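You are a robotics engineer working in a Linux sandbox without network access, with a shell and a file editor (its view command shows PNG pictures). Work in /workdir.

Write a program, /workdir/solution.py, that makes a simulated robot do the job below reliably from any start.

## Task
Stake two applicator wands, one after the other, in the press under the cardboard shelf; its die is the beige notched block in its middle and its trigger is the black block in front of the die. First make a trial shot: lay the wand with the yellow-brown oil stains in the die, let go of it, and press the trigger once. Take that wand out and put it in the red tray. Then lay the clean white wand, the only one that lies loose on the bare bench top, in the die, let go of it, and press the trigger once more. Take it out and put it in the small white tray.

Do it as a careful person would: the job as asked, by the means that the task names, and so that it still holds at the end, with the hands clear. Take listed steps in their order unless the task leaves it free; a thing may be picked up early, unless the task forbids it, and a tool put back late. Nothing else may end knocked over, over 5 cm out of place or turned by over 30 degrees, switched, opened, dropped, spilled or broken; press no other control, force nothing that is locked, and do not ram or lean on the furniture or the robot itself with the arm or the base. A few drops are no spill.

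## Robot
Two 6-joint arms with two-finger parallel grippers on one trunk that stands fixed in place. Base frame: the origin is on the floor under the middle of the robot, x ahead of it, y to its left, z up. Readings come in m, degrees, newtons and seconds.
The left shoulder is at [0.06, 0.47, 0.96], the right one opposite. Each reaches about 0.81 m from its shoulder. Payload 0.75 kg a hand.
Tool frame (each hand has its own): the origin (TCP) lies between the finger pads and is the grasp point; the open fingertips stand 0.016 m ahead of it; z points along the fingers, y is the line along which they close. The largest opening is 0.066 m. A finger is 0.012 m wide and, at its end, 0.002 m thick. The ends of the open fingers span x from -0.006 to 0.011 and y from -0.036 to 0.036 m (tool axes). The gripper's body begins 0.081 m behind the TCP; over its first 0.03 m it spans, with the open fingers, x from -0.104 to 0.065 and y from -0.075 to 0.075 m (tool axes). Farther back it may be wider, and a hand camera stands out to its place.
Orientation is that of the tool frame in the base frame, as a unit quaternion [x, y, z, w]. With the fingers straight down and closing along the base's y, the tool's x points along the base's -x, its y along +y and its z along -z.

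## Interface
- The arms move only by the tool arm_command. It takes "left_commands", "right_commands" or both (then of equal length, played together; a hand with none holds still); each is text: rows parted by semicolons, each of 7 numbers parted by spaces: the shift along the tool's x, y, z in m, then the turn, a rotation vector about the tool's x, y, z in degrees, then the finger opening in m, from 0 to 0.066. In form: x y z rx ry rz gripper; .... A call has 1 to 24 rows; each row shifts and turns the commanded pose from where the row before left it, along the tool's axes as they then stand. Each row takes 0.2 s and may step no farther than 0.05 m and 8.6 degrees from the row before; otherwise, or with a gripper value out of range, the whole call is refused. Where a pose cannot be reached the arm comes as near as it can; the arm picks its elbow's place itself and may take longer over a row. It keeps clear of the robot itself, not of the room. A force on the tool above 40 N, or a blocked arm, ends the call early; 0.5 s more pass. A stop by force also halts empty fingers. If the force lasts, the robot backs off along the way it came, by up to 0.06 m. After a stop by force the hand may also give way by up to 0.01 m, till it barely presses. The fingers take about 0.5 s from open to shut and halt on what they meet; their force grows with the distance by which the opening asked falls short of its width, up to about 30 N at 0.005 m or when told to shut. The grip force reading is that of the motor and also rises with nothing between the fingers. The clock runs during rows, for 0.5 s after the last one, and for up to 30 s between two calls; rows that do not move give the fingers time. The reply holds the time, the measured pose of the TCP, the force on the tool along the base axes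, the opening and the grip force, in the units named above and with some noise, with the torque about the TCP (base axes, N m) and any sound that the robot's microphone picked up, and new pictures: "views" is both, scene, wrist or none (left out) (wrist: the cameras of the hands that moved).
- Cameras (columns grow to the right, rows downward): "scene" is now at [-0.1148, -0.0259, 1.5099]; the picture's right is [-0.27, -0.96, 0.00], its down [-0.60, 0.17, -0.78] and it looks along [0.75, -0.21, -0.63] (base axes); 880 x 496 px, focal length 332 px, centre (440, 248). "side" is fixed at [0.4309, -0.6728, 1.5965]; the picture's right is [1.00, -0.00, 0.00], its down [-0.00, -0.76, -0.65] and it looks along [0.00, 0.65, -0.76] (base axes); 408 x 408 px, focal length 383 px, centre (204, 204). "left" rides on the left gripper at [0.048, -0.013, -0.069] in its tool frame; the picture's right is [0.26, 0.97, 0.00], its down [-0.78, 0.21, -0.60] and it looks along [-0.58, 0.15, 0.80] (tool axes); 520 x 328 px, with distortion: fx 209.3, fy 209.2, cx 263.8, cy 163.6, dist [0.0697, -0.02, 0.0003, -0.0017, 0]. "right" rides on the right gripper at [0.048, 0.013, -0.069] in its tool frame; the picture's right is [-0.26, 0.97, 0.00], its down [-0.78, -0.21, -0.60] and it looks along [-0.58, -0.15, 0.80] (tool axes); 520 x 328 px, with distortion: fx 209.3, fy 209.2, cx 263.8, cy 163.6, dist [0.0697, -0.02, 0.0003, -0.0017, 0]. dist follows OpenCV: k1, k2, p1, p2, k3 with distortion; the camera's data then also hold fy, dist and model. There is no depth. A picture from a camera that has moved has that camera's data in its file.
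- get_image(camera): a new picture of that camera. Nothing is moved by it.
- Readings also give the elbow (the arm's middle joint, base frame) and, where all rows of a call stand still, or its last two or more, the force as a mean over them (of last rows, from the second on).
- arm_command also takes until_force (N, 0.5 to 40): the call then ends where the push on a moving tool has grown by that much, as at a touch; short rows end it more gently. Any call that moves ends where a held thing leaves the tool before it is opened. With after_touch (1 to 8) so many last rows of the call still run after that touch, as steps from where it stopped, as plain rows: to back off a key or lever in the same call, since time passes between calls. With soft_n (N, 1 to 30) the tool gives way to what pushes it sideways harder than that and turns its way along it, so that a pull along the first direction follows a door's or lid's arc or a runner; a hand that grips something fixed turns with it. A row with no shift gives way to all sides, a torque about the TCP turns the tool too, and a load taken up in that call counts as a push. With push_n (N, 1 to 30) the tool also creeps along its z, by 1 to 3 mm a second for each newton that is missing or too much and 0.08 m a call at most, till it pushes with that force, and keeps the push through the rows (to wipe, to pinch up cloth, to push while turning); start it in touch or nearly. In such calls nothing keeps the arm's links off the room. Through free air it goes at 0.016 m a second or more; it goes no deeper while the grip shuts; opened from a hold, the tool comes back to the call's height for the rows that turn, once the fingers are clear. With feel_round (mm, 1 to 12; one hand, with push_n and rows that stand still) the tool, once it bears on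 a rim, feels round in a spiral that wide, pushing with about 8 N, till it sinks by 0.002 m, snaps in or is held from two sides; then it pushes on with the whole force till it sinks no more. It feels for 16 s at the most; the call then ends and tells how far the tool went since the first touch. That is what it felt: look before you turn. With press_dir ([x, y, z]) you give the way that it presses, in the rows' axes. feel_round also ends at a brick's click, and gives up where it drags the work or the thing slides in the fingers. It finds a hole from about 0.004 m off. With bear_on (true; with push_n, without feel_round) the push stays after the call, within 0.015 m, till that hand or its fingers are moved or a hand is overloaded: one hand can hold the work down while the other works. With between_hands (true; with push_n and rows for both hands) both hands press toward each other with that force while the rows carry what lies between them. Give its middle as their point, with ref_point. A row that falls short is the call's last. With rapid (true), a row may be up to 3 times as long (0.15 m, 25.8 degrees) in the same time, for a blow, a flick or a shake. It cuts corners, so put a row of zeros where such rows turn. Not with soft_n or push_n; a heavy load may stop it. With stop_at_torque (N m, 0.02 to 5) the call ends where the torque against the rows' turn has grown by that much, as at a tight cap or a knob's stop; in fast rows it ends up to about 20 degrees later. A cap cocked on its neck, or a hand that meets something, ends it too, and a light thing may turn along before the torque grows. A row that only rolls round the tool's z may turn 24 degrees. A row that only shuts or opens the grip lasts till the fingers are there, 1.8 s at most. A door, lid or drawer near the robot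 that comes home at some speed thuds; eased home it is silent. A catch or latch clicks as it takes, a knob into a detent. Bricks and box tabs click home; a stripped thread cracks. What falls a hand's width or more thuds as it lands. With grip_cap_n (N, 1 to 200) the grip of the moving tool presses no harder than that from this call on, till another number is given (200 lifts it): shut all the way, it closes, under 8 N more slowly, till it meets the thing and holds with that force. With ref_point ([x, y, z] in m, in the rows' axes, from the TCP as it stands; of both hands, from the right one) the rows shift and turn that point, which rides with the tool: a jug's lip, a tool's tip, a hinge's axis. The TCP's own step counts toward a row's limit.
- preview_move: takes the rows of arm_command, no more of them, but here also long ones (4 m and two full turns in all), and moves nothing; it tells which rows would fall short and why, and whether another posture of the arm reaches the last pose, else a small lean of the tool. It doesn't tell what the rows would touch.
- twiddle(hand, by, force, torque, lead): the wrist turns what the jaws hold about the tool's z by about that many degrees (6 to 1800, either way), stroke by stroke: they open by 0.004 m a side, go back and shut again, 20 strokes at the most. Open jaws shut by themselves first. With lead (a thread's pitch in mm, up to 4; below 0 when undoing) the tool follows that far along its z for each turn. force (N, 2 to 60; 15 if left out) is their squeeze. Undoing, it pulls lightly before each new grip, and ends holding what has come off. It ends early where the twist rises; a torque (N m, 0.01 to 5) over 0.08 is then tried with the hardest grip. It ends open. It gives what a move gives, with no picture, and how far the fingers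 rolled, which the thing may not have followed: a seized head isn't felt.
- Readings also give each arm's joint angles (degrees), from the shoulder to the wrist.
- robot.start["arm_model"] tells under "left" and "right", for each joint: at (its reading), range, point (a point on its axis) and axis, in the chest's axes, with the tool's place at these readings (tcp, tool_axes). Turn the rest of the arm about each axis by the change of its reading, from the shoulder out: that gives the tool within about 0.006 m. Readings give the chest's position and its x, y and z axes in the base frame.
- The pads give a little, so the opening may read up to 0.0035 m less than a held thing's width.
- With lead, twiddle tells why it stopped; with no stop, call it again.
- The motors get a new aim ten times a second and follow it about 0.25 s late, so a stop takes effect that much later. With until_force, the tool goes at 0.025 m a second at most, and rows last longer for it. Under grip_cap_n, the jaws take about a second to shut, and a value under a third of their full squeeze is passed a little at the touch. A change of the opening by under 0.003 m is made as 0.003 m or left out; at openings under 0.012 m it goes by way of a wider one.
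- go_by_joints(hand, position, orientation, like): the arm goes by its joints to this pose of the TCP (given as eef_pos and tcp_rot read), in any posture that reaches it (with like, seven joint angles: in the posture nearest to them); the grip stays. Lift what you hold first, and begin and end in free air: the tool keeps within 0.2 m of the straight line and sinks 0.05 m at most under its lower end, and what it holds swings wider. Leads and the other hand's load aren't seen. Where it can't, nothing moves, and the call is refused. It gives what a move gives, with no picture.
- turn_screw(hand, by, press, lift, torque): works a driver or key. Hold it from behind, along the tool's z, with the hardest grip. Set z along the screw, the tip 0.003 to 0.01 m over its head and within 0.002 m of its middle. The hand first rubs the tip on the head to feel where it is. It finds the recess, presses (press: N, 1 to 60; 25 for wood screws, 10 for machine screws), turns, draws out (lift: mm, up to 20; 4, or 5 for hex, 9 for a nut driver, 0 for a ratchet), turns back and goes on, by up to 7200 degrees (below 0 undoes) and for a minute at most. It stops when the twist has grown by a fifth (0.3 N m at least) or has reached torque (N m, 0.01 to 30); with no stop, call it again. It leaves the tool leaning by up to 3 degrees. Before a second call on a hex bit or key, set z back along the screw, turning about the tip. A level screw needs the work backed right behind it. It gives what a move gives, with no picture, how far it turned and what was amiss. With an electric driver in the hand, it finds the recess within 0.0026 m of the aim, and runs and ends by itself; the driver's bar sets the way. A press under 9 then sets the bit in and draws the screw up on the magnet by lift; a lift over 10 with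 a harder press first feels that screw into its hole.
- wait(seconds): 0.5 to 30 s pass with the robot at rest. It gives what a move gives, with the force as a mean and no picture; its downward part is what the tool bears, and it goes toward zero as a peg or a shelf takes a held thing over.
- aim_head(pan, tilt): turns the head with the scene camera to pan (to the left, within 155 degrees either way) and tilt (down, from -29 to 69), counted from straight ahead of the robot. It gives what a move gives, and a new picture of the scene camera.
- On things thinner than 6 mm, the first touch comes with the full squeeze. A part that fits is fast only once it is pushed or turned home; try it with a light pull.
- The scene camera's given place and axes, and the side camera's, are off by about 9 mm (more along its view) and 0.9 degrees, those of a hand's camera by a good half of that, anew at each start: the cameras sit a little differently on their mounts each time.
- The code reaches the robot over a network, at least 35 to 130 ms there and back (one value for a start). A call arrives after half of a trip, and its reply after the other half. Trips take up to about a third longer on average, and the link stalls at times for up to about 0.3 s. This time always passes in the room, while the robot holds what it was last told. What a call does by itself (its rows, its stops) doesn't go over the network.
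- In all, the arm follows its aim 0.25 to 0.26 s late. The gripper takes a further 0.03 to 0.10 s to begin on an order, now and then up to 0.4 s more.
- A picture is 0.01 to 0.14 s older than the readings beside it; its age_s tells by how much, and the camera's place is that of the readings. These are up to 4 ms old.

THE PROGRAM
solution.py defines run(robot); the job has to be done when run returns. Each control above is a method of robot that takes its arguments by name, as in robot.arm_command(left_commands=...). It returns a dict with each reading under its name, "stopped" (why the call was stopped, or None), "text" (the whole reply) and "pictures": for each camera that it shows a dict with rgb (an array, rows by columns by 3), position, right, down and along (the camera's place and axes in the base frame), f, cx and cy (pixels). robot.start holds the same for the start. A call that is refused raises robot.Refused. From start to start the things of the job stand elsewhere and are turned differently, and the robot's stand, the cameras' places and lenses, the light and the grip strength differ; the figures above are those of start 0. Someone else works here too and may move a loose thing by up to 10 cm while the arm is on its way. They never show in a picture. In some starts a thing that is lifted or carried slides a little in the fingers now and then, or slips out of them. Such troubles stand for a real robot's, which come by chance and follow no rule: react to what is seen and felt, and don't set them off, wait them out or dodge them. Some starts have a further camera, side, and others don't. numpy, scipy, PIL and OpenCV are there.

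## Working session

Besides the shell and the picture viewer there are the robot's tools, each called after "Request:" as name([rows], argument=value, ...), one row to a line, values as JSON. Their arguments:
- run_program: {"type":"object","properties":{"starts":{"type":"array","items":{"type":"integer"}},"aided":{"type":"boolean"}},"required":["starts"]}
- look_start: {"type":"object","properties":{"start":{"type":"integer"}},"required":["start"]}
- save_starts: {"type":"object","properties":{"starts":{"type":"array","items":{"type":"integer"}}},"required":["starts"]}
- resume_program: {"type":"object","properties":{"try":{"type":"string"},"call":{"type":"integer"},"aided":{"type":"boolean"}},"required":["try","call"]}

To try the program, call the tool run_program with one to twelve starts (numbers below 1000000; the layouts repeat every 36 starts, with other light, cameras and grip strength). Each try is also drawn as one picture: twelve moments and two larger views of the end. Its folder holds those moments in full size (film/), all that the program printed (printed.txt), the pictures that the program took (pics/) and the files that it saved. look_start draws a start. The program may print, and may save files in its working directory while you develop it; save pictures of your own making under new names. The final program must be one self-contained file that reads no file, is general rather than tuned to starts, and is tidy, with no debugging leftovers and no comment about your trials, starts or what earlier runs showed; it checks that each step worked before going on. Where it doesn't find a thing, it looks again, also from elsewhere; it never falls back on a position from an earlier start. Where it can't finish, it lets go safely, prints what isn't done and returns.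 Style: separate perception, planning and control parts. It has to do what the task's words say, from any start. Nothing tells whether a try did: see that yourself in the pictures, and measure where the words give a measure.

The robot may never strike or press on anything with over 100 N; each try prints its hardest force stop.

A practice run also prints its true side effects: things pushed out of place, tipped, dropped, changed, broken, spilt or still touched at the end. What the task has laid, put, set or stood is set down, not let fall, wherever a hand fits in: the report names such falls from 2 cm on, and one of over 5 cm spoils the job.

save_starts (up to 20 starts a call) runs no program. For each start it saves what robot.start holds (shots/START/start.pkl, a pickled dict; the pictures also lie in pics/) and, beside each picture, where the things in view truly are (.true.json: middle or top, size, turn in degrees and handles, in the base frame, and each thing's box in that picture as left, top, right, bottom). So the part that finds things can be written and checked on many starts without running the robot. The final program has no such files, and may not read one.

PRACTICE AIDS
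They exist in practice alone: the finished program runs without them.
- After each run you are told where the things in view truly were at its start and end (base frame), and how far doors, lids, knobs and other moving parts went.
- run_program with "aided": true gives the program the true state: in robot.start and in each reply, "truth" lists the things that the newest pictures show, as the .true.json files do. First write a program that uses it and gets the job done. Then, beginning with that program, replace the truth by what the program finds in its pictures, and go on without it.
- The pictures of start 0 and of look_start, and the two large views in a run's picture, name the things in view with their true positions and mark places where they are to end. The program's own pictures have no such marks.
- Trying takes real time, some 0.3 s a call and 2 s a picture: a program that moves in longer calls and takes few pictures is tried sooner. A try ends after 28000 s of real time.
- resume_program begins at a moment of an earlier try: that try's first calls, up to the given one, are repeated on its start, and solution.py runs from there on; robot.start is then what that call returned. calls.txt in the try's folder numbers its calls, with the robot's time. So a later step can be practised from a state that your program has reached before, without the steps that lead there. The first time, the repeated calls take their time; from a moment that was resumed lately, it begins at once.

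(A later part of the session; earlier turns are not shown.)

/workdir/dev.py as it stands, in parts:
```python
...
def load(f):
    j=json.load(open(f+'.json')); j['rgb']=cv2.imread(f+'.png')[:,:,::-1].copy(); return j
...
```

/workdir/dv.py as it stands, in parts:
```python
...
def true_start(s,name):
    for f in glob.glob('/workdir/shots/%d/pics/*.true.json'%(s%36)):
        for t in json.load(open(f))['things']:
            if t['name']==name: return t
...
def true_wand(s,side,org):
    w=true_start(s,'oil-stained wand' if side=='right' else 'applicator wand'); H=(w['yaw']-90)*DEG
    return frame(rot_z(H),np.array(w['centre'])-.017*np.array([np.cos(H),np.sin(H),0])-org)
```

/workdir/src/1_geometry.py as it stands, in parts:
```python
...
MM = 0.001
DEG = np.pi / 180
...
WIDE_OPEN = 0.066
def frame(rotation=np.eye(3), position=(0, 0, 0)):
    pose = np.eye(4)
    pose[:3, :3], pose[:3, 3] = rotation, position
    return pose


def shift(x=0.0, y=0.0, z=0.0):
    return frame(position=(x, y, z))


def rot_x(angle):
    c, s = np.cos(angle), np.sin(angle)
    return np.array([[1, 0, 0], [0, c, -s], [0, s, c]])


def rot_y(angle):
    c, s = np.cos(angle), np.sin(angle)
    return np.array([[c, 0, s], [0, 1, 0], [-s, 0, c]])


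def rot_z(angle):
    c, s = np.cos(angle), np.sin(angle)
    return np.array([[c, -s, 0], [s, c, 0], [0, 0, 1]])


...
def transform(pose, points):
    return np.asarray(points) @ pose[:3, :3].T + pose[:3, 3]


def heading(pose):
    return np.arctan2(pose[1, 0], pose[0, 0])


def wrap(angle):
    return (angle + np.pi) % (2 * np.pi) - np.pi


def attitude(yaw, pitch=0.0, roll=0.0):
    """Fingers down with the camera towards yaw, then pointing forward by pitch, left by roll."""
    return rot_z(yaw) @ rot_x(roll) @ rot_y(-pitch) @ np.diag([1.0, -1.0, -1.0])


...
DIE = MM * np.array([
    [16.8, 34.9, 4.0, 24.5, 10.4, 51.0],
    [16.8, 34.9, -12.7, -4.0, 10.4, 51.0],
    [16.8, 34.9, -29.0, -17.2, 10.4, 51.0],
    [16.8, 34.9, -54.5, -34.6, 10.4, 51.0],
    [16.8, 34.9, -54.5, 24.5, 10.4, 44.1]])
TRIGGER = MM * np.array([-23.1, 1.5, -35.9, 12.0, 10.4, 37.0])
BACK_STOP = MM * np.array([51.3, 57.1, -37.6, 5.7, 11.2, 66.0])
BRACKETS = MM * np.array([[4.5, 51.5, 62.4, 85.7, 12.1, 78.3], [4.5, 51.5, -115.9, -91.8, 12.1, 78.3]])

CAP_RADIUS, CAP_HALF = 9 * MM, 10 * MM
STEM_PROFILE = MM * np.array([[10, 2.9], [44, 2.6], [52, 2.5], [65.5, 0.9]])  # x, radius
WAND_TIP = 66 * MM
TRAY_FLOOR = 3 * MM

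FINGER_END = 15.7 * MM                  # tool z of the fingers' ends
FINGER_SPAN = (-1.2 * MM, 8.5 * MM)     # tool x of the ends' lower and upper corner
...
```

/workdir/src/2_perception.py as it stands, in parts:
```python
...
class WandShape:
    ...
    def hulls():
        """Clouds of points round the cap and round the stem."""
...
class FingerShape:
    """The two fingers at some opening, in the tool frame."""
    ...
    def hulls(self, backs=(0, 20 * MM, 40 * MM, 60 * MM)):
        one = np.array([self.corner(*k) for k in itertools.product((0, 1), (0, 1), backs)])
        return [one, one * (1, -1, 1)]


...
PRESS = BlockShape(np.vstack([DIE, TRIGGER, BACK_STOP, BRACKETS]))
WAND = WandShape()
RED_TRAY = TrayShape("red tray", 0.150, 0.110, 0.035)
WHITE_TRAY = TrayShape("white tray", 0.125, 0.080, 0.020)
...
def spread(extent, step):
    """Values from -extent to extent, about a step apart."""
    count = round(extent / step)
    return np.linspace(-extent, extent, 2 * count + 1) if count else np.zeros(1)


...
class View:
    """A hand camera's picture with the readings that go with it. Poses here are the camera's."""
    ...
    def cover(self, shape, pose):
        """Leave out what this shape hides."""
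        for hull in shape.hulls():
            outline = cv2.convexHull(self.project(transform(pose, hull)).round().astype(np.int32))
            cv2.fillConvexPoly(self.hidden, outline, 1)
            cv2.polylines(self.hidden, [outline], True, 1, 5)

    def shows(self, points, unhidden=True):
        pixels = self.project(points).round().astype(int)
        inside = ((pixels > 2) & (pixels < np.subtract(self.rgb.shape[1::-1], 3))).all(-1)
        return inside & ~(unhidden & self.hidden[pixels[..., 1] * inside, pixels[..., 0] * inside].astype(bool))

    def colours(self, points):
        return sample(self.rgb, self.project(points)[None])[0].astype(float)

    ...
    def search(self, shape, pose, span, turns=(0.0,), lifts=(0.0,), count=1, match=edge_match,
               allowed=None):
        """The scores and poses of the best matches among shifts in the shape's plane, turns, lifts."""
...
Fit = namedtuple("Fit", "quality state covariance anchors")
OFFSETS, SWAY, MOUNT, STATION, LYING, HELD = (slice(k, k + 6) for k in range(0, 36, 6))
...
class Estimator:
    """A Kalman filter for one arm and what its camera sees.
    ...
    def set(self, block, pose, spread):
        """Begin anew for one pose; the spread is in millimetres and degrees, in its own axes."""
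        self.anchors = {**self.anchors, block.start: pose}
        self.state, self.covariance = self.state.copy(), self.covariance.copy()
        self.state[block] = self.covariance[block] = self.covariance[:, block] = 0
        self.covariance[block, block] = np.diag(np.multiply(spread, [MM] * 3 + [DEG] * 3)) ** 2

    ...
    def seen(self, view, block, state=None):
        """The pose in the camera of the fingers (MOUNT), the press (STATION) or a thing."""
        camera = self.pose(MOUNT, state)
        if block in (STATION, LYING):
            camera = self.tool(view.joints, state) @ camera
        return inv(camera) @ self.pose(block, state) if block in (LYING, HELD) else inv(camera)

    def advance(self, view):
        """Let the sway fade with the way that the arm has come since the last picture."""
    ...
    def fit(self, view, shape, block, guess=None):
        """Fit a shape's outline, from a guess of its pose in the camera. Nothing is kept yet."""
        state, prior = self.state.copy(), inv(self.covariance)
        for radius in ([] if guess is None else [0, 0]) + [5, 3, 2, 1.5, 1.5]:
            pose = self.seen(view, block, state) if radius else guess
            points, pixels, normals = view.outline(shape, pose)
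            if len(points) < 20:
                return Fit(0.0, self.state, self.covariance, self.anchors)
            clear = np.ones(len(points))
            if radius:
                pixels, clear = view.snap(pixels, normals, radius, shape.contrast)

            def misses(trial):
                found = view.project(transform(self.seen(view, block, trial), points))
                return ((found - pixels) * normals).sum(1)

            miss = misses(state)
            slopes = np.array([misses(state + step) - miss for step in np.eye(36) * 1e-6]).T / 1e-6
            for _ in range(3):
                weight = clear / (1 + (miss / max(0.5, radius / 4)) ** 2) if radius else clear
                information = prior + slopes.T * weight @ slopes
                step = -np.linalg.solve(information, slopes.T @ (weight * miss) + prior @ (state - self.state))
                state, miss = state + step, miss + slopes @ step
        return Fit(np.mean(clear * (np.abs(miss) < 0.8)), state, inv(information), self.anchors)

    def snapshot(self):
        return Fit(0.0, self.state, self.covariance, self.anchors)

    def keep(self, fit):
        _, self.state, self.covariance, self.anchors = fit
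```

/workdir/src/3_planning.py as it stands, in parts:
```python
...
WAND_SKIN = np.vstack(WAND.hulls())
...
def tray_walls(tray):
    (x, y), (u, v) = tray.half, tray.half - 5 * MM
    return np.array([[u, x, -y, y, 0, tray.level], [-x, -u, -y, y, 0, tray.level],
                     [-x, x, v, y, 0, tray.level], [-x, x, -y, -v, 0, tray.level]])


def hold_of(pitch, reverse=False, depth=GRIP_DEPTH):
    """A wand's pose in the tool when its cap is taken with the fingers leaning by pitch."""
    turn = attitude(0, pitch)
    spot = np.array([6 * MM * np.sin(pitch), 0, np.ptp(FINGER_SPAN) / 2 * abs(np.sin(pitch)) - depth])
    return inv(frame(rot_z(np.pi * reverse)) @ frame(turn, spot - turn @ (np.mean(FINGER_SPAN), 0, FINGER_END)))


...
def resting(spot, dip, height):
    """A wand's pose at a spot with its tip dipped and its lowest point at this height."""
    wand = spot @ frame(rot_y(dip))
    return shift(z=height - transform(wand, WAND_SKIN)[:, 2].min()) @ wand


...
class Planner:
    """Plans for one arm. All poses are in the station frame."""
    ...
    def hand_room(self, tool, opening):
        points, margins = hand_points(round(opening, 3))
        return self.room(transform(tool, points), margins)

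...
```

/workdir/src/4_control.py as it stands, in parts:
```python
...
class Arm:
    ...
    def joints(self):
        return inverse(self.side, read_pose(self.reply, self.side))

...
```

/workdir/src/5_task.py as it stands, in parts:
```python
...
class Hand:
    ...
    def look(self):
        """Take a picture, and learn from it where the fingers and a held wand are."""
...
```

```bash
cd /workdir; cat > t13.py <<'E'
from dv import *
for f in sorted(glob.glob('shots/*/start.pkl'),key=lambda f:int(f.split('/')[1]))[:0]: pass
for run in glob.glob('runs/01[01]*/log.pkl'):
  L=pickle.load(open(run,'rb')); R={e['n']:e['r'] for e in L if 'r' in e}
  for t in L:
    if t['name']!='track' or t['shape']!='WandShape' or not t['ok'] or t['block']!=LYING or 'fit' not in t: continue
    side=t['side']; est=Estimator(side,L[0]['r']); est.keep(Fit(*t['fit'])); v=View(R[t['n']],side); pose=est.seen(v,LYING)
    body=np.array([(x,y,z) for x,y,z in [(x,y,8) for x in(-7,-3,0,3,7) for y in(-4,0,4)]+[(x,0,2) for x in range(14,40,3)]])*MM
    around=np.array([(x,y,-9) for x in range(-20,70,10) for y in(-25,25)])*MM
    b=v.colours(transform(pose,body)); a=v.colours(transform(pose,around[v.shows(transform(pose,around))]))
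    y=lambda c:np.log((c[:,0]+5)/(c[:,2]+5))
    print(run[5:8],t['n'],side,'body %.2f around %.2f'%(np.median(y(b)),np.median(y(a))),'diff %.2f'%(np.median(y(b))-np.median(y(a))))
E
python3 t13.py | awk 'NR%2==1'; python3 - <<'E'
import pickle
S=pickle.load(open('/workdir/tmp/set.pkl','rb')); print(len(S),S[0].keys()); print(sorted(set((o.get('s') or o.get('start'),o['side']) for o in S))[:40])
E
```

```text
011 14 right body 0.15 around 0.22 diff -0.07
011 18 right body 0.17 around 0.07 diff 0.10
011 22 right body 0.18 around 0.11 diff 0.07
011 41 right body 0.17 around 0.02 diff 0.15
011 48 right body 0.17 around 0.02 diff 0.15
011 89 right body 0.17 around 0.04 diff 0.12
011 94 right body 0.17 around 0.12 diff 0.04
011 121 left body 0.00 around -0.04 diff 0.04
011 125 left body -0.01 around -0.04 diff 0.03
011 133 left body -0.01 around -0.03 diff 0.02
011 149 left body 0.00 around -0.01 diff 0.01
011 156 left body -0.01 around -0.05 diff 0.04
117 dict_keys(['s', 'side', 'k', 'tag', 'r', 'st', 'before', 'after', 'org'])Traceback (most recent call last):
  File "<stdin>", line 2, in <module>
TypeError: '<' not supported between instances of 'NoneType' and 'int'
```

```bash
cd /workdir; cat > t14.py <<'E'
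from dv import *
st=pickle.load(open('shots/0/start.pkl','rb'))
print(st['arm_model']['left'] if 0 else [(j.get('range')) for j in st['arm_model']['left']['joints']] if isinstance(st['arm_model']['left'],dict) and 'joints' in st['arm_model']['left'] else st['arm_model']['left'])
for s in (4,14,18):
    org=np.array(true_start(s,'middle press die')['top'])-[0,0,.037]
    est=Estimator('left',st); est.set(STATION,shift(*org),(1,)*6); P=Planner(est)
    t=true_start(s,'weighing tray'); place=frame(rot_z(t['yaw']*DEG),np.r_[np.array(t['centre'][:2])-org[:2],0]); P.obstacles['tray']=(place,tray_walls(WHITE_TRAY)); print(s,place[:2,3],t['size'])
    for pitch in (35,):
      for dip in (0,12):
        for turn in (-30,-15,0,15,30,45):
            w=resting(place@frame(rot_z(turn*DEG))@shift(-.02),dip*DEG,.0055); T=w@inv(hold_of(pitch*DEG))
            print(pitch,dip,turn,(est.joints(T)/DEG).round(0),'room %.0f %.0f'%(1000*P.hand_room(T,.026),1000*P.hand_room(shift(z=.045)@T,.026)),'spare %.0f'%(1000*(WHITE_TRAY.half - np.abs(transform(inv(place) @ w, WAND_SKIN)[:, :2])).min()))
E
python3 t14.py | cut -c1-400
```

```text
{'at': [51.5, 14.75, 0.0, 73.16, -0.01, 92.82, 51.38], 'range': [[-175.0, 175.0], [-104.0, 70.0], [0.0, 0.0], [2.0, 178.0], [-175.0, 175.0], [-105.0, 126.0], [-175.0, 175.0]], 'point': [[0.06, 0.47, -0.0481], [0.06, 0.47, 0.0], [0.06, 0.47, 0.0], [0.1434, 0.3652, 0.275], [0.2678, 0.2088, 0.2823], [0.33, 0.1305, 0.2859], [0.3292, 0.1316, 0.1812]], 'axis': [[0.0, 0.0, -1.0], [0.7826, 0.6225, 0.0], [
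4 [0.14 0.36] [0.125, 0.08, 0.02]
35 0 -30 [-10.  92.   0.  13. 121.  23.] room -74 -73 spare 16
35 0 -15 [ -7.  92.   0.   5. 123.  10.] room -71 -65 spare 18
35 0 0 [ -4.  92.   0.  -3. 123.  -5.] room -26 -40 spare 16
35 0 15 [ -1.  92.   0. -11. 122. -19.] room -16 -36 spare 18
35 0 30 [  2.  92.   0. -18. 119. -32.] room -13 -16 spare 16
35 0 45 [  4.  92.   0. -24. 114. -45.] room -5 -0 spare 7
35 12 -30 [ -9.  90.   0.   9. 112.  23.] room -74 -68 spare 17
35 12 -15 [ -7.  90.   0.   4. 113.   9.] room -61 -53 spare 19
35 12 0 [ -4.  90.   0.  -2. 113.  -5.] room -26 -53 spare 18
35 12 15 [ -2.  90.   0.  -7. 112. -18.] room -19 -43 spare 19
35 12 30 [  0.  90.   0. -12. 110. -32.] room -17 -27 spare 17
35 12 45 [  2.  90.   0. -16. 107. -45.] room -9 -14 spare 8
14 [0.13 0.37] [0.125, 0.08, 0.02]
35 0 -30 [-19.  92.   0.  12. 121.  20.] room -74 -73 spare 16
35 0 -15 [-16.  92.   0.   4. 123.   6.] room -74 -73 spare 18
35 0 0 [-13.  92.   0.  -5. 123.  -8.] room -40 -40 spare 17
35 0 15 [-10.  92.   0. -13. 121. -22.] room -16 -40 spare 18
35 0 30 [ -7.  92.   0. -20. 118. -36.] room -16 -20 spare 16
35 0 45 [ -5.  92.   0. -25. 113. -48.] room -6 -1 spare 7
35 12 -30 [-18.  90.   0.   8. 112.  20.] room -74 -68 spare 17
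35 12 -15 [-15.  90.   0.   2. 113.   6.] room -66 -57 spare 19
35 12 0 [-13.  90.   0.  -3. 113.  -8.] room -36 -53 spare 18
35 12 15 [-11.  90.   0.  -8. 112. -22.] room -19 -44 spare 19
35 12 30 [ -9.  90.   0. -13. 110. -35.] room -19 -29 spare 17
35 12 45 [ -7.  90.   0. -17. 106. -48.] room -11 -13 spare 8
18 [0.11 0.36] [0.125, 0.08, 0.02]
35 0 -30 [-14.  92.   0.  10. 122.  18.] room -74 -73 spare 16
35 0 -15 [-11.  92.   0.   2. 123.   4.] room -67 -63 spare 18
35 0 0 [ -8.  92.   0.  -6. 123. -11.] room -23 -40 spare 16
35 0 15 [ -5.  92.   0. -14. 121. -24.] room -16 -34 spare 18
35 0 30 [ -2.  92.   0. -21. 117. -38.] room -10 -14 spare 16
35 0 45 [  0.  92.   0. -26. 112. -50.] room -11 1 spare 7
35 12 -30 [-13.  90.   0.   7. 112.  17.] room -74 -68 spare 17
35 12 -15 [-11.  90.   0.   1. 113.   3.] room -57 -51 spare 19
35 12 0 [ -8.  90.   0.  -4. 113. -10.] room -23 -53 spare 18
35 12 15 [ -6.  90.   0.  -9. 112. -24.] room -19 -41 spare 19
35 12 30 [ -4.  90.   0. -14. 109. -37.] room -17 -25 spare 17
35 12 45 [ -2.  90.   0. -18. 106. -51.] room -9 -13 spare 8
```

```bash
cd /workdir; sed -i "s/place=frame(rot_z(t\['yaw'\]\*DEG)/print(t['yaw']); place=frame(rot_z(0)/; /arm_model/d" t14.py; python3 t14.py | cut -c1-200 | head -28; python3 - <<'E'
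import pickle,json,glob
st=pickle.load(open('/workdir/shots/0/start.pkl','rb')); print(st['arm_model']['left']['range'])
for f in glob.glob('/workdir/shots/4/pics/*scene*.true.json'):
    for t in json.load(open(f))['things']:
        if 'stem' not in t['name']: print(t['name'],t.get('centre') or t.get('top'),t.get('size'),t.get('yaw'))
E
```

```text
180.0
4 [0.14 0.36] [0.125, 0.08, 0.02]
35 0 -30 [  3.  50.  87. -57.  22. -97.] room -12 -7 spare 16
35 0 -15 [  -2.   48.   91.  -50.   10. -120.] room -9 -14 spare 18
35 0 0 [ -7.  48.  92.  34.   7. 141.] room -17 -17 spare 16
35 0 15 [-11.  49.  89.  57.  18. 102.] room -20 -20 spare 18
35 0 30 [-15.  52.  83.  54.  30.  91.] room -21 -26 spare 16
35 0 45 [-18.  56.  74.  48.  44.  83.] room -21 -38 spare 7
35 12 -30 [   0.   51.   78.  -21.   33. -133.] room -13 -17 spare 17
35 12 -15 [  -3.   50.   81.  -10.   28. -159.] room -16 -17 spare 19
35 12 0 [ -6.  49.  81.   5.  27. 170.] room -18 -18 spare 18
35 12 15 [ -9.  50.  79.  18.  31. 141.] room -20 -20 spare 19
35 12 30 [-12.  53.  75.  25.  38. 120.] room -20 -37 spare 17
35 12 45 [-14.  56.  68.  27.  47. 104.] room -26 -53 spare 8
174.0
14 [0.13 0.37] [0.125, 0.08, 0.02]
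35 0 -30 [  -9.   50.   87.  -50.   15. -114.] room -7 -0 spare 16
35 0 -15 [ -14.   49.   89.   -3.    7. -176.] room -5 -9 spare 18
35 0 0 [-19.  50.  87.  49.  14. 116.] room -12 -17 spare 16
35 0 15 [-23.  52.  82.  53.  27.  98.] room -20 -17 spare 18
35 0 30 [-26.  56.  74.  48.  40.  88.] room -20 -21 spare 16
35 0 45 [-28.  62.  62.  43.  54.  81.] room -21 -34 spare 7
35 12 -30 [ -11.   52.   76.  -14.   31. -150.] room -9 -12 spare 17
35 12 -15 [ -14.   51.   78.   -1.   28. -179.] room -15 -12 spare 19
35 12 0 [-18.  52.  77.  13.  31. 152.] room -17 -13 spare 18
35 12 15 [-21.  54.  73.  22.  37. 129.] room -19 -16 spare 19
35 12 30 [-23.  57.  66.  26.  46. 111.] room -20 -33 spare 17
35 12 45 [-24.  61.  58.  26.  56.  97.] room -23 -52 spare 8
[[-175.0, 175.0], [-104.0, 70.0], [0.0, 0.0], [2.0, 178.0], [-175.0, 175.0], [-105.0, 126.0], [-175.0, 175.0]]
oil-stained wand [0.465, -0.247, 0.759] [0.018, 0.018, 0.054] 0.0
middle press die [0.485, 0.057, 0.787] [0.021, 0.058] -90.0
middle press trigger [0.474, 0.045, 0.785] None None
reject tray [0.584, -0.36, 0.767] [0.15, 0.11, 0.035] -56.0
applicator wand [0.494, 0.366, 0.759] [0.018, 0.018, 0.054] -71.0
weighing tray [0.622, 0.421, 0.76] [0.125, 0.08, 0.02] 180.0
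staking pin [0.511, -0.022, 0.796] None None
staking pin [0.511, 0.111, 0.796] None None
flocked tip [0.461, 0.355, 0.759] [0.006, 0.005, 0.028] -71.0
masking tape roll [0.604, 0.308, 0.803] [0.087, 0.085, 0.018] -20.0
wide tape roll [0.603, 0.306, 0.772] [0.092, 0.09, 0.044] -70.0
```

```bash
cd /workdir; cp -r src tmp/src_old; python3 - <<'E'
import re
def sub(f,a,b,n=1):
    s=open(f).read(); assert a in s,(f,a); open(f,'w').write(s.replace(a,b) if n==0 else s.replace(a,b,n))
g='src/1_geometry.py'
sub(g,'''CAP_RADIUS, CAP_HALF = 9 * MM, 10 * MM
STEM_PROFILE = MM * np.array([[10, 2.9], [44, 2.6], [52, 2.5], [65.5, 0.9]])  # x, radius
WAND_TIP = 66 * MM
TRAY_FLOOR = 3 * MM
''','''BASE_PLATE = MM * np.array([-37, 130, -172, 143, 0, 10.7])

CAP_RADIUS, CAP_HALF = 9 * MM, 10.5 * MM
STEM_PROFILE = MM * np.array([[10.5, 2.5], [43.5, 2.35], [51.5, 2.25], [59.5, 1.85], [64.8, 1.1]])  # x, radius
WAND_TIP = 65.5 * MM
WAND_LEAN = 6.3 * DEG  # a loose wand lies either level or leaning this much on its tip
TRAY_FLOOR = 3 * MM
''')
sub(g,'''78.3]])

BASE_PLATE''','''78.3]])
BASE_PLATE''')
sub(g,'''def wrap(angle):
    return (angle + np.pi) % (2 * np.pi) - np.pi
''','''def dip_of(pose):
    return -np.arcsin(pose[2, 0])


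def level(pose):
    return frame(rot_z(heading(pose)), pose[:3, 3])
''')
p='src/2_perception.py'
sub(p,'''        state, prior = self.state.copy(), inv(self.covariance)
''','''        state, prior = self.state.copy(), inv(self.covariance)
        free = np.eye(36)[block.start if block in (MOUNT, HELD) else 0:block.stop]
''')
sub(p,'''            slopes = np.array([misses(state + step) - miss for step in np.eye(36) * 1e-6]).T / 1e-6
''','''            slopes = np.array([misses(state + step) - miss for step in free * 1e-6]).T @ free / 1e-6
''')
open(p,'a').write('''

class Observer:
    """Finds and follows the things of the job in one hand's pictures. Poses are the station's."""

    def __init__(self, estimator):
        self.estimator = estimator

    def track(self, view, shape, block, span, turn=0.0, lift=0.0, least=0.45):
        """Fit a shape near where it is expected. Tells whether it is there."""
        estimator = self.estimator
        found = view.search(shape, estimator.seen(view, block), (span, span), spread(turn, 3 * DEG),
                            spread(lift, 4 * MM), 2, wand_match if shape is WAND else edge_match)
        fits = [estimator.fit(view, shape, block, guess) for guess in [None] + [pose for _, pose in found]]
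        best = max(fits, key=lambda fit: fit.quality)
        if best.quality > least:
            estimator.keep(best)
        return best.quality > least

    def take_in(self, view, holding):
        """Learn from a new picture where the fingers and a held wand are, and mask them."""
        estimator = self.estimator
        estimator.advance(view)
        if view.fingers.opening > WIDE_OPEN - 3 * MM:
            self.track(view, view.fingers, MOUNT, 16 * MM, lift=16 * MM, least=0.6)
        view.cover(view.fingers, estimator.seen(view, MOUNT))
        if holding:
            hold = estimator.pose(HELD)
            for leeway, span, least in (((3, 0.3, 0.2, 0.1, 0.2, 1), 6, 0.45), ((6, 0.5, 3, 0.1, 10, 2), 12, 0.6)):
                estimator.set(HELD, hold, leeway)
                if self.track(view, WAND, HELD, span * MM, least=least):
                    break
            view.cover(WAND, estimator.seen(view, HELD))

    def find_press(self, view, expected):
        """Search a wide area for the press. Tells whether the station has been found."""
        estimator = self.estimator
        estimator.set(STATION, expected, (100, 100, 5, 0.1, 0.1, 1))
        rough = view.search(PRESS, estimator.seen(view, STATION), (0.09, 0.13), spread(6 * DEG, 3 * DEG),
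                            spread(0.02, 0.01), 6)
        fine = [view.search(PRESS, pose, (0.012, 0.012), spread(4 * DEG, 2 * DEG), spread(0.015, 0.005))
                for _, pose in rough]
        fits = [estimator.fit(view, PRESS, STATION, found[0][1]) for found in fine if found]
        best = max(fits, key=lambda fit: fit.quality, default=estimator.snapshot())
        if best.quality > 0.45:
            estimator.keep(best)
        return best.quality > 0.45

    def follow_press(self, view, span, wand=None):
        """Fit the press anew, leaving out a wand that may lie in it."""
        hidden = view.hidden.copy()
        if wand is not None:
            view.cover(WAND, self.estimator.seen(view, STATION) @ wand)
        found = self.track(view, PRESS, STATION, span, lift=span / 2, least=0.4)
        view.hidden = hidden
        return found

    def find_tray(self, view, tray, middle, span, turn=88 * DEG):
        """A tray's pose on the bench within the span round a pose, or None."""
        camera = self.estimator.seen(view, STATION)
        for _, pose in view.search(tray, camera @ middle, (span, span), spread(turn, 4 * DEG), count=3):
            self.estimator.set(LYING, inv(camera) @ pose, (10, 10, 2, 0.5, 0.5, 5))
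            if self.track(view, tray, LYING, 6 * MM, 3 * DEG, least=0.4):
                place = level(self.estimator.pose(LYING))
                place[2, 3] = 0
                return place
        return None

    def find_wand(self, view, middle, span, stained):
        """The pose of a stained or a clean wand within the span round a point, or None."""
        camera = self.estimator.seen(view, STATION)
        for score, pose in view.search(WAND, camera @ shift(*middle), span, np.arange(0, 360, 6) * DEG,
                                       count=4, match=wand_match):
            self.estimator.set(LYING, inv(camera) @ pose, (6, 6, 1, 0.1, 2, 5))
            if score > 0.4 and self.follow_wand(view, 6 * MM, 6 * DEG) and self.stained(view) == stained:
                return self.estimator.pose(LYING)
        return None

    def follow_wand(self, view, span, turn=0.0):
        return self.track(view, WAND, LYING, span, turn, least=0.42)

    def stained(self, view):
        """Whether the wand last fitted is yellower than the picture's bright parts."""
        spots = [(x, y, 8) for x in range(-6, 7, 3) for y in (-4, 0, 4)] + [(x, 0, 2) for x in range(14, 40, 3)]
        wand = view.colours(transform(self.estimator.seen(view, LYING), MM * np.array(spots)))
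        picture = view.rgb[::4, ::4].reshape(-1, 3).astype(float)
        bright = picture[picture.min(1) > np.percentile(picture.min(1), 70)]
        yellow = [np.median(np.log((colours[:, 0] + 5) / (colours[:, 2] + 5))) for colours in (wand, bright)]
        self.yellow = yellow
        return yellow[0] - yellow[1] > 0.08
''')
E
cat > src/3_planning.py <<'E'


# ======================================================================================
# Planning: grips, stances and routes that the arm reaches with room to spare
# ======================================================================================
KEEP_OUT = np.vstack([DIE, TRIGGER, BACK_STOP, BRACKETS, BASE_PLATE, MM * np.array([
    [-65, 900, -1200, 1200, -60, 0],                                  # bench top
    [-27, 60, 62, 211, 0, 26], [-27, 60, -237, -92, 0, 26],           # feet and bolts
    [4, 52, 87, 211, 0, 70], [4, 52, -237, -115, 0, 70],              # cylinders
    [35, 75, 90, 141, 0, 125], [35, 75, -169, -120, 0, 125],          # air fittings
    [-20, 52, 203, 213, 0, 65], [-20, 52, -239, -229, 0, 65],         # guards
    [-20, 4, 120, 211, 0, 43], [-20, 4, -237, -150, 0, 43],
    [72, 432, -265, 335, 125, 146], [115, 432, -265, 335, 146, 260],  # shelf and its load
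    [72, 432, -237, 204, 0, 125], [72, 432, 204, 296, 0, 65],         # under the shelf
    [225, 300, -355, -265, 0, 70],                                    # air valve
    [-22, 22, 398, 442, 0, 32], [55, 210, 440, 550, 0, 45],           # odds and ends
    [-40, 150, 520, 710, 0, 220]])])                                  # fan
HAND_BODY = MM * np.array([[-30, 30, -75, 75, -110, -81], [30, 70, -35, 35, -110, -60],
                           [-115, -30, -25, 25, -140, -92], [-35, 35, -35, 35, -230, -110]])
JOINT_RANGE = DEG * np.array([[-170, -85, 17, -170, 12, -171], [170, 78, 150, 170, 122, 171]])
EASY_ELBOW = 36 * DEG  # a straighter arm moves jerkily and misreads forces

# In the die the stem lies in the notch, the tip at the back stop and the cap on the trigger.
LAID = shift(BACK_STOP[0] - WAND_TIP, 0, TRIGGER[5] + CAP_RADIUS)
BUTTON = np.array([-11 * MM, -24 * MM, TRIGGER[5]])  # where the trigger is free beside the cap
GRIP_DEPTH = 4.5 * MM                                # of the fingertips below the cap's axis
GRIP_GAP = 26 * MM                                   # the fingers' opening round a cap
SET_GAP = 2.5 * MM                                   # under a wand when it is let go
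HOVER = 45 * MM
UP = np.array([0.0, 0.0, 1.0])


def skin(box, spacing=15 * MM):
    """Points on the faces of a box."""
    ranges = box.reshape(3, 2)
    points = np.array(list(itertools.product(*(np.linspace(a, b, 2 + int((b - a) / spacing))
                                               for a, b in ranges))))
    return points[(points[..., None] == ranges).any((1, 2))]


HAND_SKIN = np.vstack([skin(box) for box in HAND_BODY])
WAND_SKIN = np.vstack(WAND.hulls())


@functools.lru_cache(maxsize=None)
def hand_points(opening):
    """Points on the hand, each with a margin that grows with its distance from the fingertips."""
    backs = MM * np.array([0, 3, 6, 10, 15, 20, 27, 35, 45, 55, 65, 80])
    fingers = np.vstack(FingerShape(opening).hulls(backs))
    fingers[:, 0] = fingers[:, 0].clip(-30 * MM, 30 * MM)
    points = np.vstack([fingers, HAND_SKIN])
    return points, 0.08 * norm(points[:, [0, 2]] - (0, FINGER_END), axis=1)


def distances(points, pose, boxes):
    """How far each point is from the nearest box (below zero inside one)."""
    local = transform(inv(pose), points)
    boxes = boxes[((boxes[:, 0::2] < local.max(0) + 0.03) & (boxes[:, 1::2] > local.min(0) - 0.03)).all(1)]
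    outside = np.maximum(boxes[:, 0::2] - local[:, None], local[:, None] - boxes[:, 1::2])
    return (norm(outside.clip(0), axis=2) + outside.max(2).clip(max=0)).min(1, initial=0.03)


def tray_boxes(tray):
    (x, y), (u, v) = tray.half, tray.half - 5 * MM
    return np.array([[u, x, -y, y, 0, tray.level], [-x, -u, -y, y, 0, tray.level],
                     [-x, x, v, y, 0, tray.level], [-x, x, -y, -v, 0, tray.level],
                     [-x, x, -y, y, 0, TRAY_FLOOR]])


def spare_in(tray, place, wand):
    """How far a wand is within a tray's rim."""
    return (tray.half - np.abs(transform(inv(place) @ wand, WAND_SKIN)[:, :2])).min()


def in_die(wand, behind=12 * MM):
    """Whether a wand lies in the notch, at most that far behind the back stop."""
    return (LAID[0, 3] - wand[0, 3] < behind and abs(transform(wand, (40 * MM, 0, 0))[1]) < 2.5 * MM
            and abs(heading(wand)) < 7 * DEG)


def hold_of(pitch, reverse=False, depth=GRIP_DEPTH):
    """A wand's pose in the tool when its cap is taken with the fingers leaning by pitch."""
    turn = attitude(0, pitch)
    spot = np.array([6 * MM * np.sin(pitch), 0, np.ptp(FINGER_SPAN) / 2 * abs(np.sin(pitch)) - depth])
    return inv(frame(rot_z(np.pi * reverse)) @ frame(turn, spot - turn @ (np.mean(FINGER_SPAN), 0, FINGER_END)))


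def resting(spot, dip, height):
    """A wand's pose at a spot with its tip dipped and its lowest point at this height."""
    wand = level(spot) @ frame(rot_y(dip))
    return shift(z=height - transform(wand, WAND_SKIN)[:, 2].min()) @ wand


def way_out(tool):
    """The shift, for each unit of height, that draws open fingers straight off a cap."""
    way = UP - tool[:3, 1] * tool[2, 1]
    return way / way[2]


def backed(tool, height, way=UP):
    return shift(*way * height) @ tool


def within_range(joints, grace=0.0):
    return bool(((joints > JOINT_RANGE[0] - grace) & (joints < JOINT_RANGE[1] + grace)).all())


class Planner:
    """Plans for one arm. All poses are in the station frame."""

    def __init__(self, estimator):
        self.estimator = estimator
        self.outward = 1 if estimator.side == "left" else -1
        self.obstacles = {"workplace": (np.eye(4), KEEP_OUT)}

    def reaches(self, tool):
        return within_range(self.estimator.joints(tool))

    def room(self, points, margins=0.0):
        return min((distances(points, *obstacle) - margins).min() for obstacle in self.obstacles.values())

    def hand_room(self, tool, opening=GRIP_GAP):
        points, margins = hand_points(round(opening, 3))
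        return self.room(transform(tool, points), margins)

    def floor(self, wand):
        """The height of the bench, the base plate or a tray's floor under a wand's cap."""
        return next(height for height in (0.0, TRAY_FLOOR, BASE_PLATE[5], wand[2, 3] - CAP_RADIUS)
                    if height > BASE_PLATE[5] or self.room(np.r_[wand[:2, 3], height + MM / 2][None]) > 0)

    def easiest(self, tools):
        """The first of these poses that leaves the elbow well bent, else the best of them."""
        options = []
        for tool in tools:
            options.append((self.estimator.joints(tool)[2], tool))
            if options[-1][0] > EASY_ELBOW:
                break
        return max(options, key=lambda option: option[0], default=(0, None))[1]

    def stance(self, wand, hold, least_room=0.0, most_roll=30):
        """The tool's pose with little roll round a wand at which it can come down and rise again."""
        def free(tool):
            poses = [tool, backed(tool, HOVER), backed(tool, HOVER, way_out(tool)), backed(tool, HOVER / 2)]
            return all(map(self.reaches, poses)) and all(self.hand_room(pose) > least_room for pose in poses)

        rolls = sorted(range(-most_roll, most_roll + 1, 2), key=abs)
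        return self.easiest(filter(free, (wand @ frame(rot_x(roll * DEG)) @ inv(hold) for roll in rolls)))

    def die_pitches(self):
        """The leans of the fingers with which this arm reaches the die best."""
        costs = {}
        for pitch in DEG * np.array([35, 30, 40, 25, 20]):
            tool = self.stance(LAID, hold_of(pitch), -8 * MM)
            if tool is not None:
                costs[pitch] = max(abs(tool[2, 1]), 0.1) + max(EASY_ELBOW - self.estimator.joints(tool)[2], 0)
        return [pitch for pitch, cost in costs.items() if cost < min(costs.values()) + 0.07]

    def laying_stance(self, hold):
        """The tool's pose for letting a wand go in the die, with the fingers clear of the trigger."""
        tool = self.stance(resting(LAID, 2 * DEG, TRIGGER[5] + SET_GAP), hold, -6 * MM)
        return None if tool is None else backed(tool, max(1.5 * MM - self.hand_room(tool), 0))

    def taking_hold(self, wand):
        """The deepest hold on a wand in the die that keeps the fingers clear of the trigger."""
        for depth in GRIP_DEPTH - MM * np.arange(4):
            hold = hold_of(self.die_pitches()[0], depth=depth)
            tool = self.stance(wand, hold, -6 * MM)
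            if tool is not None and self.hand_room(tool) > 2.5 * MM:
                break
        return hold

    def trigger_stance(self):
        """The tool's pose with its shut fingers touching the trigger beside the cap."""
        corner = shift(-FINGER_SPAN[0], 0, -FINGER_END)
        return self.easiest(frame(attitude(0, 30 * DEG, -self.outward * roll * DEG), BUTTON) @ corner
                            for roll in range(4, 31, 2))

    def holds_for(self, wand, pitches, reverses=(False,)):
        """Those of the holds with which a loose wand can be taken."""
        holds = [hold_of(pitch, reverse) for pitch in pitches for reverse in reverses]
        return [hold for hold in holds if self.stance(wand, hold, most_roll=12) is not None]

    def all_holds(self, wand):
        return self.holds_for(wand, DEG * np.array([10, 20, 0, -10, 30, 40, -20]), (False, True))

    def set_down(self, wand, holds):
        """One of the holds and a pose for letting a wand go where it can be taken anew for the die."""
        die_hold = hold_of(self.die_pitches()[0])
        for spot in self.bench_spots(wand):
            if self.stance(spot, die_hold, 3 * MM, 0) is not None:
                for dip, hold in itertools.product((0, -10, -20), holds):
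                    pose = resting(spot, dip * DEG, SET_GAP)
                    if self.stance(pose, hold, 3 * MM, 8) is not None:
                        return hold, pose
        return None

    def bench_spots(self, wand):
        """Poses for a wand on the free bench beside the press, the handiest first."""
        spots = [frame(rot_z(turn * DEG), (x, self.outward * y, CAP_RADIUS)) for turn in range(-75, 76, 15)
                 for x in (-0.025, -0.015, -0.005, 0.01, 0.025) for y in np.arange(0.27, 0.45, 0.015)]
        spots = [spot for spot in spots if self.room(transform(shift(z=0.018) @ spot, WAND_SKIN)) > 17 * MM]
        return sorted(spots, key=lambda spot: norm(spot[:2, 3] - wand[:2, 3]) + 0.03 * abs(heading(spot))
                      + 3 * max(-0.005 - spot[0, 3], 0))

    def tray_stance(self, tray, place, hold):
        """The tool's pose for laying a held wand down in a tray, as level and central as may be."""
        options = []
        for dip, turn, ahead, aside in itertools.product(
                (0, 8, 16, 24), range(0, 360, 15), (-30, -20, -10, 0), (0, -10, 10, -20, 20)):
            spot = place @ frame(rot_z(turn * DEG)) @ shift(ahead * MM, aside * MM)
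            wand = resting(spot, dip * DEG, TRAY_FLOOR + SET_GAP)
            spare = spare_in(tray, place, wand)
            if spare > 11 * MM:
                options.append((dip * MM - min(spare, 25 * MM) + 0.01 * abs(heading(wand)), wand))
        options.sort(key=lambda option: option[0])
        for most_roll, (_, wand) in itertools.product((12, 26), options):
            tool = self.stance(wand, hold, 1.5 * MM, most_roll)
            if tool is not None:
                return tool
        return None

    def side_stand(self, tool):
        """A pose beside this one for a second look."""
        stands = [shift(*tool[:2, 1] * aside, lift) @ tool
                  for aside in (-0.04, 0.04, -0.028, 0.028) for lift in (0.015, 0.0)]
        return max(filter(self.reaches, stands), default=tool,
                   key=lambda stand: min(self.hand_room(stand, WIDE_OPEN), 10 * MM))

    def segment(self, start, goal, stride=0.025):
        """Poses on a straight line, turning the way that the joints allow."""
        first, last = self.estimator.joints(start), self.estimator.joints(goal)
        count = int(max(norm(goal[:3, 3] - start[:3, 3]) / stride, np.abs(last - first).max() / (8 * DEG))) + 1
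        return [frame(self.estimator.tool(first + (last - first) * share)[:3, :3],
                      start[:3, 3] + (goal[:3, 3] - start[:3, 3]) * share)
                for share in np.arange(1, count) / count] + [goal]

    def route(self, start, goal, opening, hold=None):
        """A way through free air: straight if that has room, else over raised and drawn back poses."""
        def room(tool):
            wand_room = 1.0 if hold is None else self.room(transform(tool @ hold, WAND_SKIN))
            return min(self.hand_room(tool, opening), wand_room)

        def shortfall(tool):
            near_ends = [gap + 0.2 * norm(tool[:3, 3] - end[:3, 3]) - 4 * MM for gap, end in ends]
            return min(14 * MM, *near_ends) - room(tool)

        def raised(tool, height, limit=1.0):
            return frame(tool[:3, :3], (min(tool[0, 3], limit), tool[1, 3], max(tool[2, 3], height)))

        ends = [(room(start), start), (room(goal), goal)]
        best = (6 * MM, None)
        heights, limits = (0.0, 0.095, 0.11, 0.14, 0.18, 0.24), (1.0, -0.02, -0.035, -0.05)
        for height, limit in [*itertools.product(heights, limits), *itertools.product(heights, (-0.09,))]:
            corners = [start, raised(start, height), raised(start, height, limit),
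                       raised(goal, height, limit), raised(goal, height), goal]
            path = [pose for leg in zip(corners, corners[1:]) if not np.allclose(*leg)
                    for pose in self.segment(*leg)] or [goal]
            joints = np.array([self.estimator.joints(pose) for pose in [start] + path])
            if np.abs(np.diff(joints, axis=0)).max() < 30 * DEG and within_range(joints[1:], 3 * DEG):
                best = min(best, (max(map(shortfall, path)), path), key=lambda option: option[0])
                if best[0] <= 0:
                    break
        return best[1]
E
cat > t6.py <<'E'
from dv import *
st=pickle.load(open('shots/0/start.pkl','rb'))
def ypr(T):
    R=T[:3,:3]@np.diag([1.,-1,-1]); a=Rotation.from_matrix(R).as_euler('ZXY',degrees=True); return '(%s y%.0f p%.0f r%.0f)'%(' '.join(map(str,(T[:3,3]*1000).round().astype(int))),a[0],-a[2],a[1])
def rt(r): return r and '%d z%.0f x%.0f'%(len(r),1000*max(p[2,3] for p in r),1000*min(p[0,3] for p in r))
def check(s,side,org,W,place):
    t0=time.time(); shape=RED_TRAY if side=='right' else WHITE_TRAY
    est=Estimator(side,st); est.set(STATION,shift(*org),(1,)*6); P=Planner(est); P.obstacles['tray']=(place,tray_boxes(shape)); up=shift(z=HOVER)
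    pit=P.die_pitches(); H=P.holds_for(W,pit); m='%d %s'%(s,side[0]); bad=False
    if not H:
        pl=P.set_down(W,P.all_holds(W))
        if pl is None: return m+' NO PLAN %d holds'%len(P.all_holds(W)),True
        A=P.stance(W,pl[0]); B=P.stance(pl[1],pl[0]); r=P.route(up@A,up@B,.018,pl[0]); bad|=r is None
        m+=' pick %s set %s cap%.0f h%.0f d%.0f [%s]'%(ypr(A),ypr(B),pl[1][0,3]*1000,heading(pl[1])/DEG,dip_of(pl[1])/DEG,rt(r)); W=resting(pl[1],0,0); H=P.holds_for(W,pit)
    A=P.stance(W,H[0]); D=P.laying_stance(H[0]); r=P.route(up@A,up@D,.018,H[0]); bad|=r is None; m+=' die %s e%.0f [%s]'%(ypr(D),est.joints(D)[2]/DEG,rt(r))
    h=P.taking_hold(LAID); D=P.stance(LAID,h,-.006); m+=' room%.1f'%(1000*P.hand_room(D))
    T=P.tray_stance(shape,place,h)
    if T is None: m+=' NO TRAY'; bad=True
    else: r=P.route(up@D,up@T,.018,h); bad|=r is None; m+=' tray %s [%s]'%(ypr(T),rt(r))
    return m+' t%.1f'%(time.time()-t0),bad
def layout(s,side):
    org=np.array(true_start(s,'middle press die')['top'])-[0,0,.037]; t=true_start(s,'reject tray' if side=='right' else 'weighing tray')
    return org,true_wand(s,side,org),frame(rot_z(t['yaw']*DEG),np.r_[np.array(t['centre'][:2])-org[:2],0])
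if __name__=='__main__':
  for s in eval(sys.argv[1]):
    for side in ('right','left'):
        m,bad=check(s,side,*layout(s,side)); print('BAD' if bad else '',m)
E
python3 t6.py "[0,1,2,3,4,5,11,14,18,28,31]"
```

```text
 0 r pick (-20 -282 20 y-90 p10 r0) set (-10 -342 23 y-30 p10 r0) cap-5 h-30 d-0 [9 z68 x-19] die (-22 0 58 y-0 p33 r0) e62 [20 z103 x-50] room4.4 tray (110 -329 36 y37 p19 r6) [39 z100 x-90] t6.6
 0 l pick (18 312 19 y19 p30 r-0) set (-15 311 26 y107 p10 r-6) cap-15 h-75 d-20 [8 z71 x-15] die (-22 1 58 y0 p33 r-6) e36 [26 z103 x-90] room3.1 tray (76 388 24 y-0 p35 r2) [26 z100 x-50] t3.5
 1 r pick (-20 -282 20 y-90 p10 r0) set (-10 -300 23 y-0 p10 r0) cap-5 h0 d-0 [14 z68 x-20] die (-22 0 58 y-0 p33 r0) e62 [20 z103 x-50] room4.4 tray (145 -433 24 y-9 p35 r0) [33 z140 x-50] t1.1
 1 l pick (18 312 19 y19 p30 r-0) set (-15 311 26 y107 p10 r-6) cap-15 h-75 d-20 [8 z71 x-15] die (-22 1 58 y0 p33 r-6) e36 [26 z103 x-90] room3.1 tray (76 388 24 y-0 p35 r2) [26 z100 x-50] t3.3
 2 r pick (-20 -282 20 y-90 p10 r0) set (-10 -299 23 y-15 p10 r0) cap-5 h-15 d-0 [11 z68 x-20] die (-22 0 58 y-0 p33 r0) e50 [18 z103 x-50] room4.4 tray (107 -461 24 y48 p35 r0) [37 z140 x-35] t1.3
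 2 l pick (18 312 19 y19 p30 r-0) set (-15 311 26 y107 p10 r-6) cap-15 h-75 d-20 [9 z71 x-15] die (-22 3 58 y1 p33 r-18) e37 [27 z103 x-90] room2.9 tray (76 379 26 y0 p35 r-4) [25 z102 x-50] t2.8
 3 r pick (-20 -282 20 y-90 p10 r0) set (-10 -300 23 y-0 p10 r0) cap-5 h0 d-0 [13 z68 x-20] die (-22 -1 58 y-0 p33 r6) e38 [18 z103 x-50] room3.4 tray (123 -436 24 y67 p35 r-0) [37 z140 x-35] t1.4
 3 l pick (17 312 19 y19 p30 r-0) set (-15 311 26 y107 p10 r-6) cap-15 h-75 d-20 [8 z71 x-15] die (-22 0 58 y0 p33 r-2) e38 [27 z103 x-90] room4.4 tray (76 388 24 y-0 p35 r2) [26 z100 x-50] t2.6
 4 r pick (-20 -282 20 y-90 p10 r0) set (-10 -300 23 y-0 p10 r0) cap-5 h0 d-0 [13 z68 x-20] die (-22 -2 58 y-0 p33 r12) e38 [18 z103 x-50] room2.9 tray (84 -391 25 y-41 p35 r4) [27 z110 x-50] t1.3
BAD 4 l pick (17 312 19 y19 p30 r-0) set (-11 347 26 y-166 p10 r4) cap-15 h15 d-20 [22 z95 x-50] die (-22 0 58 y-0 p33 r0) e66 [21 z103 x-50] room4.4 NO TRAY t7.8
 5 r pick (-20 -282 20 y-90 p10 r0) set (-10 -300 23 y-0 p10 r0) cap-5 h0 d-0 [14 z68 x-20] die (-22 0 58 y-0 p33 r0) e62 [20 z103 x-50] room4.4 tray (74 -418 24 y82 p35 r0) [32 z140 x-35] t1.9
 5 l pick (18 312 19 y19 p30 r-0) set (-15 311 26 y107 p10 r-6) cap-15 h-75 d-20 [8 z71 x-15] die (-22 1 58 y0 p33 r-6) e36 [26 z103 x-90] room3.1 tray (76 388 24 y-0 p35 r2) [26 z100 x-50] t3.3
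 11 r pick (-20 -282 20 y-90 p10 r0) set (-28 -320 23 y60 p10 r0) cap-25 h60 d-0 [30 z95 x-35] die (-22 0 58 y-0 p33 r0) e65 [32 z140 x-29] room4.4 tray (80 -367 24 y69 p35 r0) [33 z140 x-23] t2.3
 11 l pick (18 312 19 y19 p30 r-0) set (-15 311 26 y107 p10 r-6) cap-15 h-75 d-20 [9 z71 x-15] die (-22 5 58 y1 p33 r-30) e28 [27 z103 x-90] room0.2 tray (76 379 27 y0 p35 r-4) [24 z101 x-50] t2.1
 14 r pick (-20 -282 20 y-90 p10 r0) set (-10 -300 23 y-0 p10 r0) cap-5 h0 d-0 [14 z68 x-20] die (-22 0 58 y-0 p33 r0) e62 [20 z103 x-50] room4.4 tray (133 -413 24 y49 p35 r0) [37 z140 x-35] t1.3
BAD 14 l pick (18 312 19 y19 p30 r-0) set (-11 347 26 y-166 p10 r4) cap-15 h15 d-20 [23 z95 x-50] die (-22 1 58 y0 p33 r-6) e36 [20 z103 x-50] room3.1 NO TRAY t8.3
 18 r pick (-20 -282 20 y-90 p10 r0) set (-10 -300 23 y-0 p10 r0) cap-5 h0 d-0 [13 z68 x-20] die (-22 0 58 y-0 p33 r0) e45 [19 z103 x-50] room4.4 tray (78 -416 23 y-40 p35 r-6) [28 z110 x-50] t1.7
BAD 18 l pick (17 312 19 y19 p30 r-0) set (-15 311 26 y107 p10 r-6) cap-15 h-75 d-20 [7 z71 x-15] die (-22 0 58 y-0 p33 r0) e50 [26 z103 x-90] room4.4 NO TRAY t8.2
 28 r pick (-20 -282 20 y-90 p10 r0) set (-10 -300 23 y-0 p10 r0) cap-5 h0 d-0 [13 z68 x-20] die (-22 0 58 y-0 p33 r0) e45 [19 z103 x-50] room4.4 tray (59 -451 23 y-6 p35 r-6) [28 z100 x-50] t1.1
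BAD 28 l pick (17 312 19 y19 p30 r-0) set (-11 347 26 y-166 p10 r4) cap-15 h15 d-20 [22 z95 x-50] die (-22 0 58 y-0 p33 r0) e50 [20 z103 x-50] room4.4 NO TRAY t9.7
 31 r pick (-20 -282 20 y-90 p10 r0) set (-10 -327 23 y-30 p10 r0) cap-5 h-30 d-0 [9 z68 x-19] die (-22 0 58 y-0 p33 r0) e65 [20 z103 x-50] room4.4 tray (90 -328 36 y26 p19 r0) [42 z100 x-90] t5.8
 31 l pick (18 312 19 y19 p30 r-0) set (-15 311 26 y107 p10 r-6) cap-15 h-75 d-20 [9 z71 x-15] die (-22 5 58 y1 p33 r-30) e28 [27 z103 x-90] room0.2 tray (76 379 27 y0 p35 r-4) [24 z101 x-50] t2.3
```

```bash
cd /workdir; cat > t14.py <<'E'
from t6 import *
for s in (4,14,18,28,34):
    org,W,place=layout(s,'left'); est=Estimator('left',st); est.set(STATION,shift(*org),(1,)*6); P=Planner(est); P.obstacles['tray']=(place,tray_boxes(WHITE_TRAY)); print(s,place[:2,3]*1000)
    out=[]
    for pitch,dip,turn,ahead,aside,roll,gap in itertools.product((35,),(-8,0,10),(-40,-30,-20,-10,0,15),(-38,-30),(-15,0,10,20),range(-30,31,6),(2.5,6)):
        w=resting(shift(*place[:3,3])@frame(rot_z(turn*DEG))@shift(ahead*MM,aside*MM),dip*DEG,TRAY_FLOOR+gap*MM); sp=spare_in(WHITE_TRAY,place,w)
        if sp<.009: continue
        T=w@frame(rot_x(roll*DEG))@inv(hold_of(pitch*DEG)); U=backed(T,HOVER)
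        if P.reaches(T) and P.reaches(U):
            out.append((min(P.hand_room(p) for p in (T,U,backed(T,HOVER,way_out(T))))*1000,sp*1000,dip,turn,ahead,aside,roll,gap,*(est.joints(T)[3:]/DEG)))
    print(np.array(sorted(out)[::-1][:7]).round(0).astype(int))
E
python3 t14.py
```

```text
4 [137. 364.]
[[  -1   13    0  -10  -38    0  -12    6  -72   17 -106]
 [  -1   13    0  -10  -38    0  -18    6  -75   24 -104]
 [  -2   13    0  -10  -38    0  -12    2  -73   17 -104]
 [  -2   14    0  -10  -30   10   -6    6  -61   13 -114]
 [  -2   18    0  -20  -30    0   -6    6  -61   20 -104]
 [  -2   14    0  -20  -38    0   -6    6  -64   20 -101]
 [  -2   14    0  -20  -38    0    0    2  -64   13  -99]]
14 [133. 369.]
[[   1   12   10  -30  -38    0    0    6  -19   26 -144]
 [   0   15   10  -30  -30    0   -6    2  -27   31 -139]
 [   0   12   10  -30  -38    0    0    2  -20   25 -144]
 [   0   15   10  -30  -30    0   -6    6  -27   31 -140]
 [   0   10    0  -20  -38  -15  -12    6  -68   17 -111]
 [   0   11   -8    0  -38   20    0    6  118   14   48]
 [  -1   10   10  -20  -38   10    0    6   -9   23 -164]]
18 [115. 365.]
[[   4   13   10  -10  -38    0  -12    6  -33   22 -151]
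 [   3   10   10  -10  -38  -15  -24    6  -55   28 -135]
 [   3   13   10  -20  -30  -15  -18    6  -44   32 -134]
 [   3   13   10  -20  -30  -15  -18    2  -45   32 -133]
 [   3   13   10  -10  -38    0  -18    6  -46   25 -141]
 [   2   17   10  -20  -30    0  -12    6  -37   29 -138]
 [   2   13   10  -10  -38    0  -12    2  -34   21 -151]]
28 [167. 368.]
[[  -1   18   10  -10  -30   10  -18    6  -36   33 -151]
 [  -2   12   10  -20  -30   10  -12    6  -30   36 -144]
 [  -3   13   10  -10  -38   10  -18    6  -37   32 -150]
 [  -3   11   10    0  -38   20  -18    6  -33   25 -163]
 [  -3   18   10  -10  -30   10  -18    2  -36   32 -151]
 [  -3   13   10  -10  -38   10  -18    2  -37   32 -149]
 [  -3   11   10    0  -38   20  -18    2  -34   25 -162]]
34 [133. 377.]
[[   2   13   10  -20  -38    0    0    6   -9   23 -164]
 [   1   10   10  -30  -30    0    0    6  -19   27 -144]
 [   1   13   -8    0  -38   10    0    6  117   14   48]
 [   0   16    0  -10  -30  -15  -18    6  -78   15 -113]
 [   0   13   10  -20  -38    0    0    2   -9   22 -164]
 [   0   13   10  -20  -38    0   -6    6  -22   25 -154]
 [  -1   13   -8    0  -38   10    0    2  119   14   47]]
```

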